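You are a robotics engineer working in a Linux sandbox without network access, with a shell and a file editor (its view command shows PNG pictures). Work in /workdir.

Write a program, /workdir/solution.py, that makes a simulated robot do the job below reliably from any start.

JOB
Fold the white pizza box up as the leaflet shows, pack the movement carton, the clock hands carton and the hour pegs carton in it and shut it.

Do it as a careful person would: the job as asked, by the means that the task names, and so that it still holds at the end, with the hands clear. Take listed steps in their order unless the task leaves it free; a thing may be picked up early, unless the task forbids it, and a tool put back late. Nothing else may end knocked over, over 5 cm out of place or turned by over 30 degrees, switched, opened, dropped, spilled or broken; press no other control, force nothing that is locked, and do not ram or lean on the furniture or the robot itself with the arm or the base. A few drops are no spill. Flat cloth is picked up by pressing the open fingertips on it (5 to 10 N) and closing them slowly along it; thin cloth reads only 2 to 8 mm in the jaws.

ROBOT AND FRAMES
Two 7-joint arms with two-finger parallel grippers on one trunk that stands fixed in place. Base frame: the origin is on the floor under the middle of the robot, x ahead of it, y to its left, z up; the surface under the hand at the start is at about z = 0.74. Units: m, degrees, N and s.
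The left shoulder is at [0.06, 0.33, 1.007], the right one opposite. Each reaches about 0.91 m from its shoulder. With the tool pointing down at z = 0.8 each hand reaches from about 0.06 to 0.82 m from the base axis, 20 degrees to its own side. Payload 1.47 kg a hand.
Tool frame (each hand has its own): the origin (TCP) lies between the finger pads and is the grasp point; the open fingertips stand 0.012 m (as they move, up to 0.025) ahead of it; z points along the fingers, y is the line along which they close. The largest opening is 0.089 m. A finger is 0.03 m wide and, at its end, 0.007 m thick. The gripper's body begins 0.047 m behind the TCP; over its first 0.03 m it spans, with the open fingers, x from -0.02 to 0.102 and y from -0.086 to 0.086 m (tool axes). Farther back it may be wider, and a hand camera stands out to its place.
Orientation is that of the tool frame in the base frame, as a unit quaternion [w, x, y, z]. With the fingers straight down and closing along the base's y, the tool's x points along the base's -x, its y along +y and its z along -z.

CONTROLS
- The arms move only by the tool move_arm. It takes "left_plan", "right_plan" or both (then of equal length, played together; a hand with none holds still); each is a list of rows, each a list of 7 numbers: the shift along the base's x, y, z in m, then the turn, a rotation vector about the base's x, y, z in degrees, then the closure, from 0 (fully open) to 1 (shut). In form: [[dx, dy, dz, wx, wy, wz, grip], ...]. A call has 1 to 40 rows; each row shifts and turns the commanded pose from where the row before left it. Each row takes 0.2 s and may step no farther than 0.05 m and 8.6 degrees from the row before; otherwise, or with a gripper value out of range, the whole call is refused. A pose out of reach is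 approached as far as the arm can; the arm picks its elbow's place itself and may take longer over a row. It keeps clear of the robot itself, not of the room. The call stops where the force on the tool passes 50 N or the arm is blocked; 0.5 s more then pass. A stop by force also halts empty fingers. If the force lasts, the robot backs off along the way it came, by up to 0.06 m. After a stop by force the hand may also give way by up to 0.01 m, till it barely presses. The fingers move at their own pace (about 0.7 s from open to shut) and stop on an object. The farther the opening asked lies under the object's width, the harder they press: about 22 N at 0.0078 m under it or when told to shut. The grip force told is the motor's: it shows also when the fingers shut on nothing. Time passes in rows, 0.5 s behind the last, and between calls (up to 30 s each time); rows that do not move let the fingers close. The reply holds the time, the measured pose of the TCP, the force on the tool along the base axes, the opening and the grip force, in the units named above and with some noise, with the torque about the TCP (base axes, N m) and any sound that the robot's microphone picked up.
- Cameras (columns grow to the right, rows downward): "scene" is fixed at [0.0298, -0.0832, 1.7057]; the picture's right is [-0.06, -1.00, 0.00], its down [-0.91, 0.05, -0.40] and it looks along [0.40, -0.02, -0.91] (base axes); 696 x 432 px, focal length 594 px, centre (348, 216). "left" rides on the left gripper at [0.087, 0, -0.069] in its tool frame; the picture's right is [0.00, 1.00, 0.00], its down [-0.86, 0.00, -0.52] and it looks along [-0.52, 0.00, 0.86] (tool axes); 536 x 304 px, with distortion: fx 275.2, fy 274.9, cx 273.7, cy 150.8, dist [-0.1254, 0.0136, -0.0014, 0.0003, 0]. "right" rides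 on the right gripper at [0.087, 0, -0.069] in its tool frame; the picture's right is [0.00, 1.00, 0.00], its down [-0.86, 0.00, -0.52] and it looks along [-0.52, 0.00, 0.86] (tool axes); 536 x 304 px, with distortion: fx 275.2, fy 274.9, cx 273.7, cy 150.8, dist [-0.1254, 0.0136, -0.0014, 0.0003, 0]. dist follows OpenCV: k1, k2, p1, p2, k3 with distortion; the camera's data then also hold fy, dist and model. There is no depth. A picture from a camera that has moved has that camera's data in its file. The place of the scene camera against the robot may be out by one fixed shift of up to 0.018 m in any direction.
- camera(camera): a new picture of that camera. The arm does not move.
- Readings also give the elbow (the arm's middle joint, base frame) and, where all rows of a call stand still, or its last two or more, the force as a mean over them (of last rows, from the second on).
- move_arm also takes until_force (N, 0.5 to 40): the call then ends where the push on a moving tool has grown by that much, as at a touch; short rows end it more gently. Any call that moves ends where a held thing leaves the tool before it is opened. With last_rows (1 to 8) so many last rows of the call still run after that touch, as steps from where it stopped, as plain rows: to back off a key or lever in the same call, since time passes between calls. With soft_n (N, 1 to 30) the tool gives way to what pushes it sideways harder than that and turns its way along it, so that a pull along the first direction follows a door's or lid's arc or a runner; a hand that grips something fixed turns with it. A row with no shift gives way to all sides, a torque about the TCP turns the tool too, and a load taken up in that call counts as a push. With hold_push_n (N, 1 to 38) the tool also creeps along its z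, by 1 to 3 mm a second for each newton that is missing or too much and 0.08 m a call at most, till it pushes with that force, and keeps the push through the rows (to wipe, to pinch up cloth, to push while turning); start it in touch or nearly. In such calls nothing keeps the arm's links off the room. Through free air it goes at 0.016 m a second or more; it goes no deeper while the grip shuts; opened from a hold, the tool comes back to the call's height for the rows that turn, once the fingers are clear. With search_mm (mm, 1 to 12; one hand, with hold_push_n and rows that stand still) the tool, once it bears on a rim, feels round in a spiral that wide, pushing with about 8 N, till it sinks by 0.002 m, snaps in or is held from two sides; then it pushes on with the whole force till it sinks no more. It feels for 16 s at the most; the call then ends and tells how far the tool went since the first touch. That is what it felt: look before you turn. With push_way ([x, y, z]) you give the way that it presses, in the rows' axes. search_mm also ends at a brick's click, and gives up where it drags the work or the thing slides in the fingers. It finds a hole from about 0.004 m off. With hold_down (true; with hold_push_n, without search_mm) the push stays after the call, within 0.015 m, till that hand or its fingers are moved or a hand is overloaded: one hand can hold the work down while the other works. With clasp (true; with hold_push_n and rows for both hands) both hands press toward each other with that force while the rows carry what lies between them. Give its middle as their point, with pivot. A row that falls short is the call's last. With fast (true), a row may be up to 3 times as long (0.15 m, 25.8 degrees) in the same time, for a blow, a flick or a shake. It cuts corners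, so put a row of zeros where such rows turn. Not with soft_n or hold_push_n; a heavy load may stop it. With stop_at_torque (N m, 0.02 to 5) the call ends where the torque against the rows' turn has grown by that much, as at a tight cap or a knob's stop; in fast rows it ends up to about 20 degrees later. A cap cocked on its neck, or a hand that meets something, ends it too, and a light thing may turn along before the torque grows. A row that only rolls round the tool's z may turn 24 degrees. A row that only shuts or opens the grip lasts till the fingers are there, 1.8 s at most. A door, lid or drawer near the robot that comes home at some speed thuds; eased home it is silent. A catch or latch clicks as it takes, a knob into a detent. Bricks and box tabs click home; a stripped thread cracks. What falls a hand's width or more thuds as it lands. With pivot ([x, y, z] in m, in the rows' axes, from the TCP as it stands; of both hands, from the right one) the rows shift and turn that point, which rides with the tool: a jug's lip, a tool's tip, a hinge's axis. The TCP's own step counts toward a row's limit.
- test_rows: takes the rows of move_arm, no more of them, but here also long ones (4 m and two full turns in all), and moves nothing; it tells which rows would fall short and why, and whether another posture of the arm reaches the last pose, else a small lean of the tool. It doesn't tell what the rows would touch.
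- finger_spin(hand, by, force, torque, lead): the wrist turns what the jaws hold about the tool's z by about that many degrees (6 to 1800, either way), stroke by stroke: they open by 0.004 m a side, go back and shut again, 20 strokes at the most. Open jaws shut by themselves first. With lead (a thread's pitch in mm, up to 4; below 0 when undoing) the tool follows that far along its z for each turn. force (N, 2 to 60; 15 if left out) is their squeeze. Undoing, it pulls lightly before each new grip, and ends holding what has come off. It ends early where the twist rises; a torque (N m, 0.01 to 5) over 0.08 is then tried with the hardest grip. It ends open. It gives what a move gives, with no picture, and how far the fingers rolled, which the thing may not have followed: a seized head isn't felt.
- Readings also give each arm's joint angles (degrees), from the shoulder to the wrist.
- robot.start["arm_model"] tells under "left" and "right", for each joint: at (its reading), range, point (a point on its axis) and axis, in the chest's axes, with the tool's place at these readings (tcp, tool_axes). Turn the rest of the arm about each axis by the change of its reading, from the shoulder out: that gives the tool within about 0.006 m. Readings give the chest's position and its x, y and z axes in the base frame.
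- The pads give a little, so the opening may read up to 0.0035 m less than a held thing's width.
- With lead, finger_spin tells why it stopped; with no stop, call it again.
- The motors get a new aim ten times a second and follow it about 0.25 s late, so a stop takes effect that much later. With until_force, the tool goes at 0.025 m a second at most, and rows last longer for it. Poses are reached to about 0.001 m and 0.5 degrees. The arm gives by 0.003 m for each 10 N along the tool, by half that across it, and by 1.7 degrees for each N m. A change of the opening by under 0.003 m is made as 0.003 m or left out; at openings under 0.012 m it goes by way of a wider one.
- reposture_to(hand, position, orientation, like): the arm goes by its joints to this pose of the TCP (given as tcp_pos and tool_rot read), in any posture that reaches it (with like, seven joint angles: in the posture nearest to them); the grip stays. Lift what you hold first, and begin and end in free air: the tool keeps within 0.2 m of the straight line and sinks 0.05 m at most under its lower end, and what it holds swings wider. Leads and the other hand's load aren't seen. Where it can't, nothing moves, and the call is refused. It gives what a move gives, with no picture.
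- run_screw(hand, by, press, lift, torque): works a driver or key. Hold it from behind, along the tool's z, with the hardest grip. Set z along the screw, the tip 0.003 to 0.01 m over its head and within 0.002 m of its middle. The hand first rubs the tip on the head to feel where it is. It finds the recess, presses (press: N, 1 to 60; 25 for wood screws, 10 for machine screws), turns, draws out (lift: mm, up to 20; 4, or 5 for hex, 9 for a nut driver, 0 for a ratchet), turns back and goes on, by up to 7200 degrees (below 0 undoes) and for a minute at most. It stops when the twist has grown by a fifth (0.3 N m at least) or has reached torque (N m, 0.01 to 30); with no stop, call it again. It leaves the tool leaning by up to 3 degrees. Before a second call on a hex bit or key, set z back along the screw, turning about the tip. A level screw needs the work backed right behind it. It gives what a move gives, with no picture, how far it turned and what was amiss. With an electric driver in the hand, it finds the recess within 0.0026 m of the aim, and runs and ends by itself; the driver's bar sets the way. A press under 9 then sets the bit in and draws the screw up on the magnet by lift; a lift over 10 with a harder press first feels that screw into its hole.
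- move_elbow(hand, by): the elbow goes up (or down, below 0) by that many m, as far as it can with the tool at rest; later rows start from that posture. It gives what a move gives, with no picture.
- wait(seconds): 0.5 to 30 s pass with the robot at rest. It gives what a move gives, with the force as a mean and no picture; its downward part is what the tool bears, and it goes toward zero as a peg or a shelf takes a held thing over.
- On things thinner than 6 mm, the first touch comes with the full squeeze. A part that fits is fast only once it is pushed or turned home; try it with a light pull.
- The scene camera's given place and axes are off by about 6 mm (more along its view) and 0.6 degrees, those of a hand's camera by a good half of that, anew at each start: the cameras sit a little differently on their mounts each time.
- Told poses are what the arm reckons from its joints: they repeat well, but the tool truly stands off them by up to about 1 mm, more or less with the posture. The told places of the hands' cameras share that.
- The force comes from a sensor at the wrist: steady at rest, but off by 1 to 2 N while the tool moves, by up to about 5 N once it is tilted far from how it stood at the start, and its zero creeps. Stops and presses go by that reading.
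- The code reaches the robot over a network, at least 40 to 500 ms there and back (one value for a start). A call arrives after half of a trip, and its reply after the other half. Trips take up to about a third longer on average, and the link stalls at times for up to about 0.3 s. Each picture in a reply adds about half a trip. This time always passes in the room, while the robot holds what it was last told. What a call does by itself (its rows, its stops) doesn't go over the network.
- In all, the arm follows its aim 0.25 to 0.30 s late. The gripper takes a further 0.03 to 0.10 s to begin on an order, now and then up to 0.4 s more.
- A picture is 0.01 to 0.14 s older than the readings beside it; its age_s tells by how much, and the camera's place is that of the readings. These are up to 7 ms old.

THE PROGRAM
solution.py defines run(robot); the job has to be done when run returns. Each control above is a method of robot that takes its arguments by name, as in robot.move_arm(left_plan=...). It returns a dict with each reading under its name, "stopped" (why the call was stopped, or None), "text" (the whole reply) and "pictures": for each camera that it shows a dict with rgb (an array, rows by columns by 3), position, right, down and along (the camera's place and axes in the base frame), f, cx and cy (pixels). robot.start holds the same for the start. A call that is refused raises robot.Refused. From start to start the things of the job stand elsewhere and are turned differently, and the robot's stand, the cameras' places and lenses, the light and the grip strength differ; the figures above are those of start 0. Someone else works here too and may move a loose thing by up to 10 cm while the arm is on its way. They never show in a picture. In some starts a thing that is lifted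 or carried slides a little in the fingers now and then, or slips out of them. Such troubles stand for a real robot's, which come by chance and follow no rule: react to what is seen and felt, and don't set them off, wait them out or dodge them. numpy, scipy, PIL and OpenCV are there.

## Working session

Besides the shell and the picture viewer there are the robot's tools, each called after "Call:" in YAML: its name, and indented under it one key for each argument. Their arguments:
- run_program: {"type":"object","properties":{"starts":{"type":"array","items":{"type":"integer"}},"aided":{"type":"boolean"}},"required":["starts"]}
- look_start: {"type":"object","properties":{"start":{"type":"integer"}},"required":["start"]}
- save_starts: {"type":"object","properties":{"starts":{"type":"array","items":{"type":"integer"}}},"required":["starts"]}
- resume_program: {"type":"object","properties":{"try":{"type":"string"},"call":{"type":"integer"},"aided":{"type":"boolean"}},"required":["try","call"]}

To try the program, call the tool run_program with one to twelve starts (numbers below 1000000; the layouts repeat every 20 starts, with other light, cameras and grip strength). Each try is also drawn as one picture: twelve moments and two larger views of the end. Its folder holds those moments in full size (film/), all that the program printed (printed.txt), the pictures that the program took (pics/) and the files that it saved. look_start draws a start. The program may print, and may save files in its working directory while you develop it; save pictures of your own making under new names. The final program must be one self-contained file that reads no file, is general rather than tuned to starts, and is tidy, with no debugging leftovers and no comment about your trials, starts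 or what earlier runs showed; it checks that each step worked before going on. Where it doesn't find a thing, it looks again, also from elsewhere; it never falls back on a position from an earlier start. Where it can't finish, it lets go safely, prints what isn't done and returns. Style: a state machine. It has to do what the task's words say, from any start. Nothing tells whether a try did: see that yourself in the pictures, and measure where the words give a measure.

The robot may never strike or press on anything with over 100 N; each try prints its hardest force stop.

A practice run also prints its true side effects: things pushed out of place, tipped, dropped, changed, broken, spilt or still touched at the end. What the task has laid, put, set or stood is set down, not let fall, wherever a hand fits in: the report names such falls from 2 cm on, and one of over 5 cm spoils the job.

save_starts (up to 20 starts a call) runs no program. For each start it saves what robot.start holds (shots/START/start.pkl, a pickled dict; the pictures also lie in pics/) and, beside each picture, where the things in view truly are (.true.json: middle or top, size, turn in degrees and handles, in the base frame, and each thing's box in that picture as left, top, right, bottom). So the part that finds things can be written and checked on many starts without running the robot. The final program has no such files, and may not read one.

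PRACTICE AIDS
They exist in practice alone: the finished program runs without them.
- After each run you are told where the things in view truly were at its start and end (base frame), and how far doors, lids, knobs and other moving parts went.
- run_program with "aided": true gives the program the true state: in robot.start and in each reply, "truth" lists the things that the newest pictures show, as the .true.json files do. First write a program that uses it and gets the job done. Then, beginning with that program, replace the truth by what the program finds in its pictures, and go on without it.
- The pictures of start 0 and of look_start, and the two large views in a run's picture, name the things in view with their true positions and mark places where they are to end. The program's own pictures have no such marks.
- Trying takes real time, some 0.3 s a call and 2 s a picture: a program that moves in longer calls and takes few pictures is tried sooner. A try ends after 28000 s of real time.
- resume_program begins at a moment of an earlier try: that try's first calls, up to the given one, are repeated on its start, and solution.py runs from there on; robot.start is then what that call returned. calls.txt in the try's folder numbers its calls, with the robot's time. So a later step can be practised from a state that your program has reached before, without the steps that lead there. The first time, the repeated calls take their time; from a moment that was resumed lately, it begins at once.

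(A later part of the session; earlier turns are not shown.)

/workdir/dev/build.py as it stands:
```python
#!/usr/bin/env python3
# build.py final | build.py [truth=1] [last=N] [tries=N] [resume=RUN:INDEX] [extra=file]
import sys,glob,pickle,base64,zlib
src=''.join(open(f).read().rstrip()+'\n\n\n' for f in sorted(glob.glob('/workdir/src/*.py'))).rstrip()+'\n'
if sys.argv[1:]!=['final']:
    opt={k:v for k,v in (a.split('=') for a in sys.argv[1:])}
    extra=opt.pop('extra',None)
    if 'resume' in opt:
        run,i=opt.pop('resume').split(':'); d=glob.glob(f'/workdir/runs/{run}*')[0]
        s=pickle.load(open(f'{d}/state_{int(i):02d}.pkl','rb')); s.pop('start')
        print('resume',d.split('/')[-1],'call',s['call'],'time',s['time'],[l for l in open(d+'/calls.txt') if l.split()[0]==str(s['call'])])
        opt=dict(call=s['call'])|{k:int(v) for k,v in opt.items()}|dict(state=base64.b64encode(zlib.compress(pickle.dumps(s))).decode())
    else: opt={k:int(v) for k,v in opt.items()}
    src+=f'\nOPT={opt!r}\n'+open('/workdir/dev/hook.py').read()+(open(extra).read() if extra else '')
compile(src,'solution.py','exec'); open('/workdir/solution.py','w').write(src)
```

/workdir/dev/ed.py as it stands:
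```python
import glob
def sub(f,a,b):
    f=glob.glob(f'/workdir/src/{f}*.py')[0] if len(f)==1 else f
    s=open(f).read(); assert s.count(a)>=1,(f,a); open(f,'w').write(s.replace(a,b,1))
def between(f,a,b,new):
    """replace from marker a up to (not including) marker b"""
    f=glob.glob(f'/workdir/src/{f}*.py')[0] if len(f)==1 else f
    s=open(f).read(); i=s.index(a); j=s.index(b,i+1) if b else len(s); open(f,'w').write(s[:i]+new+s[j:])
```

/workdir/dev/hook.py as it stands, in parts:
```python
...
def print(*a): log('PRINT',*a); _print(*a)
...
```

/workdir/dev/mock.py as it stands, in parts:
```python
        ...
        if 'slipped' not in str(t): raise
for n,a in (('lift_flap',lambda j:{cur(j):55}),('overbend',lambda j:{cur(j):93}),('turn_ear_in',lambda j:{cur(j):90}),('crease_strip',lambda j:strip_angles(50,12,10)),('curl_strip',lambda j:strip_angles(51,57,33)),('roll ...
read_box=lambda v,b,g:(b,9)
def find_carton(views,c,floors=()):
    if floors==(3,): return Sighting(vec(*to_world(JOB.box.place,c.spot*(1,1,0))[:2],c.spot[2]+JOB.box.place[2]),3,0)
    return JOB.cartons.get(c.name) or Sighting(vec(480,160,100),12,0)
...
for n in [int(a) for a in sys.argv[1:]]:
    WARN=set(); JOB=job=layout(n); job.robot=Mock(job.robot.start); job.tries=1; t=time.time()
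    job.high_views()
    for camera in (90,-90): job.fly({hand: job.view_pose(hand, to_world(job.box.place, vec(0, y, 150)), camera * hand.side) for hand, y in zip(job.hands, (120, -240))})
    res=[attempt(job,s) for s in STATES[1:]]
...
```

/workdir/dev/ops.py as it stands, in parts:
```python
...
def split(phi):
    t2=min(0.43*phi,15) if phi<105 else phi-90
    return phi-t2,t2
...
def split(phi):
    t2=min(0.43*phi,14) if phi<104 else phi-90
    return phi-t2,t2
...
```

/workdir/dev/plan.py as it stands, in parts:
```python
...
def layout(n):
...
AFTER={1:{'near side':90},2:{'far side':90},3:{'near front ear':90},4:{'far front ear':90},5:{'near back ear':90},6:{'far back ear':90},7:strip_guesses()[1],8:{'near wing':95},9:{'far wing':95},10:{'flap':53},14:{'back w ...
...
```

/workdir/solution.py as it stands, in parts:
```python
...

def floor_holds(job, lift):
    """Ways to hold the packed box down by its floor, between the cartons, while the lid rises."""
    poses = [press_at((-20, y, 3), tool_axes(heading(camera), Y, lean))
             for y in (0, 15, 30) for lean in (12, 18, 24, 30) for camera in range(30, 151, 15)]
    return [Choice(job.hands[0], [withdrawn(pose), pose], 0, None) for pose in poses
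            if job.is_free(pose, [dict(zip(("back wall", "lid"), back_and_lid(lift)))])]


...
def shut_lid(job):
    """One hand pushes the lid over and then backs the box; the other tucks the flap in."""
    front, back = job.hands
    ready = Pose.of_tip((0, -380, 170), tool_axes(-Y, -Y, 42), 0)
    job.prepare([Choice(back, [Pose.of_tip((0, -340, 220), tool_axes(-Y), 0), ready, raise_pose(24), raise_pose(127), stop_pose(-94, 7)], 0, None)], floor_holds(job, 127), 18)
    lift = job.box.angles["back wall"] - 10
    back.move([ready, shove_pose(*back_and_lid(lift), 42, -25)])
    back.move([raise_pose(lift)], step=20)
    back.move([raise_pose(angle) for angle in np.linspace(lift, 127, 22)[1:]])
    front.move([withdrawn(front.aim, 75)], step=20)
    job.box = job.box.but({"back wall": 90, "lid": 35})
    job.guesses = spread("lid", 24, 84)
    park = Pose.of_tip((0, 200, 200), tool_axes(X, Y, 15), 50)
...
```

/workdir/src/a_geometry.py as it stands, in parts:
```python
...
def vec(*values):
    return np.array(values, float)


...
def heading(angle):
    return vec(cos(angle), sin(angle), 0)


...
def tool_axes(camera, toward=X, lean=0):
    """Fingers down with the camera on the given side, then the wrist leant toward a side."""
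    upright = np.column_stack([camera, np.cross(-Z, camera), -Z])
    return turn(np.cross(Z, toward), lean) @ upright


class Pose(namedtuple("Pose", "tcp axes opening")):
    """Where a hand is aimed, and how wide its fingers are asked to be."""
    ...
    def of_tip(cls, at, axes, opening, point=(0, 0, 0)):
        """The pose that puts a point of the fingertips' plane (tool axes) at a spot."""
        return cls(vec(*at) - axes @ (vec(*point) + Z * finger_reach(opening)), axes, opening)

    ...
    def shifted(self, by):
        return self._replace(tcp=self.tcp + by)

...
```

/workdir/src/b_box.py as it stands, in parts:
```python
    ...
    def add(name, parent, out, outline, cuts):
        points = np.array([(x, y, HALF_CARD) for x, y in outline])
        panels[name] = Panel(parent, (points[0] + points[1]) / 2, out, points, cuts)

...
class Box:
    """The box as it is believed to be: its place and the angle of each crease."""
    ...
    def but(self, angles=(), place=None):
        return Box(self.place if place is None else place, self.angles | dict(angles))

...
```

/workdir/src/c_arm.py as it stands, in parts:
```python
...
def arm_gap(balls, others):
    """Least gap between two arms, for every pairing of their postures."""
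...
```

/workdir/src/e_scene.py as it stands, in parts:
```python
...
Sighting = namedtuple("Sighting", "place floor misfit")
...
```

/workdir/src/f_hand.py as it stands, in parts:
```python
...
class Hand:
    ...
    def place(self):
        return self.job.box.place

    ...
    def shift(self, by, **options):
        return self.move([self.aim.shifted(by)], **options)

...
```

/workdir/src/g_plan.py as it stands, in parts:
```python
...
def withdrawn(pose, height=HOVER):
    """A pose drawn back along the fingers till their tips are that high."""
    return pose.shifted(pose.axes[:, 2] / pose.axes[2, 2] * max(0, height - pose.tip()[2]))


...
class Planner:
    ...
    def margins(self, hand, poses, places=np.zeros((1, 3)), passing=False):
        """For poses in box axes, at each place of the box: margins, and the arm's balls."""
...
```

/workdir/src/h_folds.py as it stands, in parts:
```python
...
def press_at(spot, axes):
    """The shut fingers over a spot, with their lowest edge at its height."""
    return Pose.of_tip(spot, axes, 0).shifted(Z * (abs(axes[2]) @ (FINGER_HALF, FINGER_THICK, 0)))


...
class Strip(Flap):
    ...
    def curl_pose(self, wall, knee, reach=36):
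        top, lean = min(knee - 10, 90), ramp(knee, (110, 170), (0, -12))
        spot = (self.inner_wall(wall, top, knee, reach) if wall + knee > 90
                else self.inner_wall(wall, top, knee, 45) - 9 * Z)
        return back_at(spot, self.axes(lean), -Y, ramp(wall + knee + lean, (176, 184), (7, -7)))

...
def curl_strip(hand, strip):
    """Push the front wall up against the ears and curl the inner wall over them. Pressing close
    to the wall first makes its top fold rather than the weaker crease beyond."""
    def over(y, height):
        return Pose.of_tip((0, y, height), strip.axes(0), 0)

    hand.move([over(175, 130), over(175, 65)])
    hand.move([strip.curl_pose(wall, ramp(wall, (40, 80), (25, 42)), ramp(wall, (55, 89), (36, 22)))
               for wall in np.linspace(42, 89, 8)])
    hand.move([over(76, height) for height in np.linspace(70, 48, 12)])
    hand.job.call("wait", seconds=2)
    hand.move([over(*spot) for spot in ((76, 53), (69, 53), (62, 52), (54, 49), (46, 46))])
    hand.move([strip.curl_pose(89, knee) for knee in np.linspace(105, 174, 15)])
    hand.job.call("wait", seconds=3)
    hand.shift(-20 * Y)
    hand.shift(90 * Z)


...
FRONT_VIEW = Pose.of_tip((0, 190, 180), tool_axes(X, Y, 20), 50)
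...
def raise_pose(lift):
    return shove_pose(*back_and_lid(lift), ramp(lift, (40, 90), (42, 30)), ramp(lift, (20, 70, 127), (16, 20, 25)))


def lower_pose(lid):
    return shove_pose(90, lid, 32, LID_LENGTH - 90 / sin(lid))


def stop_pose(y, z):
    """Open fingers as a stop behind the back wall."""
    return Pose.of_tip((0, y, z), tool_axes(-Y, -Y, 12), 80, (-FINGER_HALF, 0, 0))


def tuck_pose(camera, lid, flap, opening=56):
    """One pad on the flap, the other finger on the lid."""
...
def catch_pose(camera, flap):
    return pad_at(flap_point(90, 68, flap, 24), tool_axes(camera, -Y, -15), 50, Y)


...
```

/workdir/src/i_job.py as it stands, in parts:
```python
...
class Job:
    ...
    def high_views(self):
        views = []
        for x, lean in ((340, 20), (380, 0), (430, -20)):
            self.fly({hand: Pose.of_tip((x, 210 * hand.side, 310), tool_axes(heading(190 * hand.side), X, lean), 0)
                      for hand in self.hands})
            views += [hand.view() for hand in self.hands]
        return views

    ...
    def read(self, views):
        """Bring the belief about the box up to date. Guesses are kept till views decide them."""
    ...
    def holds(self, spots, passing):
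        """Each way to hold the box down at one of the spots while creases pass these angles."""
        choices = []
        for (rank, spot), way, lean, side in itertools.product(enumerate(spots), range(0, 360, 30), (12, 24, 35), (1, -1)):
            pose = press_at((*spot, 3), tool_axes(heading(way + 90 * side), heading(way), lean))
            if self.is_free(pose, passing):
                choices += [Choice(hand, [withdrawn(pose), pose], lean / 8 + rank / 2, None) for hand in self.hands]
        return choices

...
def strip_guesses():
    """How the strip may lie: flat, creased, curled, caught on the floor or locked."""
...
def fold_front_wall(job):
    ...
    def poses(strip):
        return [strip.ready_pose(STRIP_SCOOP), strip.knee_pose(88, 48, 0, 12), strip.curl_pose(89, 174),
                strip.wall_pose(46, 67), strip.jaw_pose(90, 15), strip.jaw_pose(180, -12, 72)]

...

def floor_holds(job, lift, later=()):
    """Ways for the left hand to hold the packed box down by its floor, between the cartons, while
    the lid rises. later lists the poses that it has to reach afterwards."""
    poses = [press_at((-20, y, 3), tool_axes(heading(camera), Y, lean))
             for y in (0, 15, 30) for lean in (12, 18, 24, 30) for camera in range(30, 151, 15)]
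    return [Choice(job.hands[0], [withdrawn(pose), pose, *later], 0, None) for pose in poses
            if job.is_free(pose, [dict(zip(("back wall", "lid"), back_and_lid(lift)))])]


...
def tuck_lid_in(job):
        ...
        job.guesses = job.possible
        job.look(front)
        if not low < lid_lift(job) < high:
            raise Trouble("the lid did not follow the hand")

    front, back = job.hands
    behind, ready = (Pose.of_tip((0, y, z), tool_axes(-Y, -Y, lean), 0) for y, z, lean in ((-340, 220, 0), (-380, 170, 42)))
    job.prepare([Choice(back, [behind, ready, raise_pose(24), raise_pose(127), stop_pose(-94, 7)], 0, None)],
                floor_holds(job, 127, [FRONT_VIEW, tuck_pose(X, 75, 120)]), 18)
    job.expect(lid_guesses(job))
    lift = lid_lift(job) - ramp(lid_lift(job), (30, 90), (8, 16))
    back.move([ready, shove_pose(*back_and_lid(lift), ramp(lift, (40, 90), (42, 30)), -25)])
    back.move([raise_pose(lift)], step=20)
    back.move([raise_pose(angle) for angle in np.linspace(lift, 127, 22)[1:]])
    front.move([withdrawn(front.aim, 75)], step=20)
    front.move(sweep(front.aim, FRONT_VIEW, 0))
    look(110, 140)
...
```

```bash
cd /workdir; sed -n 1,29p dev/mock.py | cut -c1-260
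```

```text
# kinematic mock: runs the whole state machine without physics or pictures
exec(open('/workdir/dev/plan.py').read().split("def arrange(")[0])
class Mock:
    class Refused(Exception): pass
    def __init__(s,start): s.start=start; s.r={k:v for k,v in start.items() if k.startswith(('left','right'))}; s.r['stopped']=None; s.rows=0; s.calls=0
    def wait(s,seconds): s.rows+=seconds*5; return dict(s.r,stopped=None)
    def move_arm(s,**k):
        r=s.r; r['stopped']=None; s.calls+=1; s.rows+=3
        fr=[f.name for f in traceback.extract_stack()]
        for h in('left','right'):
            for row in k.get(h+'_plan',[]):
                assert np.linalg.norm(row[:3])<=0.05 and np.linalg.norm(row[3:6])<=8.6 and 0<=row[6]<=1,(row,fr); s.rows+=1
                r[h+'_tcp_pos']=vec(*r[h+'_tcp_pos'])+row[:3]
                R=turn_by(vec(*row[3:6]))@Rotation.from_quat(np.roll(r[h+'_tool_rot'],-1)).as_matrix(); r[h+'_tool_rot']=np.roll(Rotation.from_matrix(R).as_quat(),1)
                r[h+'_width']=(1-row[6])*0.0888; r[h+'_grasp_force']=10
                z=(r[h+'_tcp_pos']*1000-TABLE+R[:,2]*finger_reach(r[h+'_width']*1000))[2]
                if 'until_force' in k and 'lower_to' not in fr and 'turn_ear_in' not in fr and z<(51 if 'lock_strip' in fr else 3): r['stopped']='as was asked'; break
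                w=arm_posture(vec(60,330 if h=='left' else -330,267),r[h+'_tcp_pos']*1000-TABLE,R)
                if w[3]<(-30 if 'fly' in fr else 0) and s.calls>3: WARN.add(f'{h} slack<0 in {fr[-5:-2]}')
        return dict(r)
import traceback
def joints(self):
    w,e,_,_=arm_posture(self.shoulder,*self.now[:2]); P=np.array([self.shoulder]*3+[e,e,w,w]); return P,np.tile(np.eye(3),(3,1))[:7]
Hand.joints=joints; Hand.view=lambda self:None
def wrapstep(name,after):
    f=globals()[name]
    def g(hand,*a,**k):
        try: r=f(hand,*a,**k)
        except Trouble as t:
```

```bash
cd /workdir/dev; python3 - <<'E'
from ed import *
m='/workdir/dev/mock.py'
sub(m,"strip_angles(50,12,10)","strip_guesses()[25]"); sub(m,"strip_angles(51,57,33)","strip_guesses()[-6]"); sub(m,"strip_angles(89,70,104)","strip_guesses()[2]")
sub(m,"read_box=lambda v,b,g:(b,9)","""def read_box(v,b,g):
    fr=traceback.extract_stack()
    for f in fr:
        if f.name=='look' and 'low' in sys._getframe(len(fr)-1-fr.index(f)).f_locals:
            L=sys._getframe(len(fr)-1-fr.index(f)).f_locals; return b.but({'back wall':90,'lid':(L['low']+L['high'])/2-90}),9
    if fr[-3].name=='shut_lid': b=b.but({'lid':92})
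    return b,9""")
sub(m,"job.high_views()\n","job.clicks=2; job.high_views()\n")
sub(m,"if floors==(3,):","if floors==(3,) and 'take_carton' not in [f.name for f in traceback.extract_stack()]:")
sub(m,"def find_carton(views,c,floors=()):","def find_carton(views,c,floors=()):\n    if floors!=(3,) or 'take_carton' in [f.name for f in traceback.extract_stack()]: return HOME.get(c.name) or Sighting(vec(480,160,100),12,0)")
sub(m,"job.robot=Mock","HOME=dict(job.cartons); job.robot=Mock")
sub(m,"{fr[-5:-2]}","{fr[-6:-3]}")
E
cd ..; export OMP_NUM_THREADS=1 OPENBLAS_NUM_THREADS=1; time (python3 dev/mock.py 0 2 9 > /tmp/p1 2>&1 & python3 dev/mock.py 14 19 11 > /tmp/p2 2>&1; wait); cat /tmp/p1 /tmp/p2 | cut -c1-300
```

```text
0 ................ 336 calls 681 s  22s
2 ................ 325 calls 671 s {"left slack<0 in ['come_down_on', 'touch_down', 'move']", "left slack<0 in ['prepare', 'hold', 'move']", "left slack<0 in ['come_down_on', 'lower_to', 'move']", "left slack<0 in ['hold', 'come_down_on', 'move']", "left slack<0 in ['curl_strip', 'shift', 'move']", 
9 ................ 318 calls 646 s  22s
14 ................ 344 calls 705 s {"left slack<0 in ['curl_strip', 'shift', 'move']"} 27s
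19 ................ 333 calls 676 s {"left slack<0 in ['shut_lid', 'tuck_lid_in', 'move']", "left slack<0 in ['prepare', 'hold', 'move']", "left slack<0 in ['come_down_on', 'touch_down', 'move']", "left slack<0 in ['come_down_on', 'lower_to', 'move']", "left slack<0 in ['hold', 'come_down_on', 'move
11 ................ 328 calls 676 s {"right slack<0 in ['get_under', 'get_under', 'move']"} 23s
real	1m16.141s
user	2m20.323s
sys	0m1.173s
```

```bash
cd /workdir/dev; python3 - <<'E'
from ed import *
sub('i','strip.curl_pose(89, 174),\n','strip.curl_pose(89, 174).shifted(-15 * Y),\n')
sub('h','''    hand.shift(-20 * Y)
    hand.shift(90 * Z)''','''    hand.shift(vec(0, -18, 4))
    hand.shift(90 * Z)''')
sub('/workdir/dev/mock.py',"WARN.add(f'{h} slack<0 in {fr[-6:-3]}')","WARN[f'{h} {fr[-6:-4]}']=round(min(w[3],WARN.get(f'{h} {fr[-6:-4]}',0)))")
sub('/workdir/dev/mock.py',"WARN=set()","WARN={}")
E
cd ..; export OMP_NUM_THREADS=1 OPENBLAS_NUM_THREADS=1; (python3 dev/mock.py 2 11 > /tmp/p1 2>&1 & python3 dev/mock.py 14 19 > /tmp/p2 2>&1; wait); cat /tmp/p1 /tmp/p2 | cut -c1-400; python3 dev/build.py tries=3
```

```text
2 ................ 333 calls 684 s {"left ['curl_strip', 'shift']": 0, "left ['hold', 'come_down_on']": -2, "left ['come_down_on', 'lower_to']": -4, "left ['come_down_on', 'touch_down']": -4, "left ['prepare', 'hold']": -4, "left ['shut_lid', 'tuck_lid_in']": -4} 25s
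11 ................ 328 calls 676 s {"right ['get_under', 'get_under']": -7} 22s
14 ................ 328 calls 678 s {"left ['hold', 'come_down_on']": -13, "left ['come_down_on', 'lower_to']": -14, "left ['come_down_on', 'touch_down']": -14, "left ['prepare', 'hold']": -14, "left ['shut_lid', 'tuck_lid_in']": -14} 25s
19 ................ 333 calls 676 s {"left ['hold', 'come_down_on']": -6, "left ['come_down_on', 'lower_to']": -7, "left ['come_down_on', 'touch_down']": -7, "left ['prepare', 'hold']": -7, "left ['shut_lid', 'tuck_lid_in']": -7} 24s
```

```bash
cd /workdir; export OMP_NUM_THREADS=1 OPENBLAS_NUM_THREADS=1; cat > /tmp/t.py <<'E'
exec(open('/workdir/dev/plan.py').read().split("if __name__")[0])
for n,pl in ((14,(402,-200,8)),(7,(449,-137,8)),(0,(439,-180,-8)),(5,(494,-80,-24))):
    job=layout(n); job.box=Box(pl)
    for i in range(1,15): job.box=job.box.but(AFTER.get(i,{}))
    L,Rr=job.hands; P=job.box.place[None]
    w=[raise_pose(24),raise_pose(127),lower_pose(66),stop_pose(-135,80),stop_pose(-94,7)]
    h=[press_at((-20,15,3),tool_axes(heading(60),Y,24)),FRONT_VIEW,catch_pose(X,56),tuck_pose(X,68,60),tuck_pose(X,75,120),tuck_pose(X,80,118),Pose.of_tip((0,60,52),tool_axes(X),0)]
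    mw,bw=job.planner.margins(Rr,w,P); mh,bh=job.planner.margins(L,h,P)
    print(n,mw,mh); print(arm_gap(bw,bh))
E
python3 /tmp/t.py
```

```text
14 [[165. 136. 136. 149. 115.]] [[ 43. 139. 144. 147. 145. 133. 137.]]
[[292. 424. 316. 308. 286. 289. 297.]
 [ 30. 153.  22.  10. -11.  -0.  -3.]
 [ 15. 179.  34.  26.  -1.   4.  25.]
 [149. 250. 150. 138. 122. 129. 112.]
 [ 96. 207. 101.  93.  81.  87.  81.]]
7 [[135. 115. 117. 121.  96.]] [[ 60. 143. 164. 164. 154. 148. 143.]]
[[292. 455. 316. 308. 286. 289. 297.]
 [ 30. 153.  22.  10. -11.  -0.  -3.]
 [ 15. 179.  34.  26.  -1.   4.  25.]
 [149. 261. 150. 138. 122. 129. 124.]
 [ 96. 220. 113. 103.  81.  87.  91.]]
0 [[199.  92.  94. 111.  93.]] [[73. 92. 86. 87. 77. 69. 69.]]
[[292. 455. 316. 308. 286. 289. 297.]
 [ 30. 153.  22.  10. -11.  -0.  -3.]
 [ 15. 179.  34.  26.  -1.   4.  25.]
 [149. 273. 150. 138. 122. 129. 130.]
 [ 96. 234. 115. 103.  81.  87.  91.]]
5 [[71. 20. 21. 40. 30.]] [[58. 88. 84. 86. 78. 69. 70.]]
[[292. 455. 316. 308. 286. 289. 297.]
 [ 30. 153.  22.  10. -11.  -0.  -3.]
 [ 15. 179.  34.  26.  -1.   4.  25.]
 [149. 284. 150. 138. 122. 129. 130.]
 [ 96. 248. 115. 103.  81.  87.  91.]]
```

```bash
cd /workdir/dev; python3 - <<'E'
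from ed import *
sub('i','''def floor_holds(job, lift, later=()):
    """Ways for the left hand to hold the packed box down by its floor, between the cartons, while
    the lid rises. later lists the poses that it has to reach afterwards."""''','''def floor_holds(job, lift):
    """Ways for the left hand to hold the packed box down by its floor, between the cartons, while the lid rises."""''')
sub('i','[withdrawn(pose), pose, *later]','[withdrawn(pose), pose]')
sub('i','floor_holds(job, 127, [FRONT_VIEW, tuck_pose(X, 75, 120)])','floor_holds(job, 127)')
E
cd ..; python3 dev/build.py tries=3
```

```text
(no output)
```

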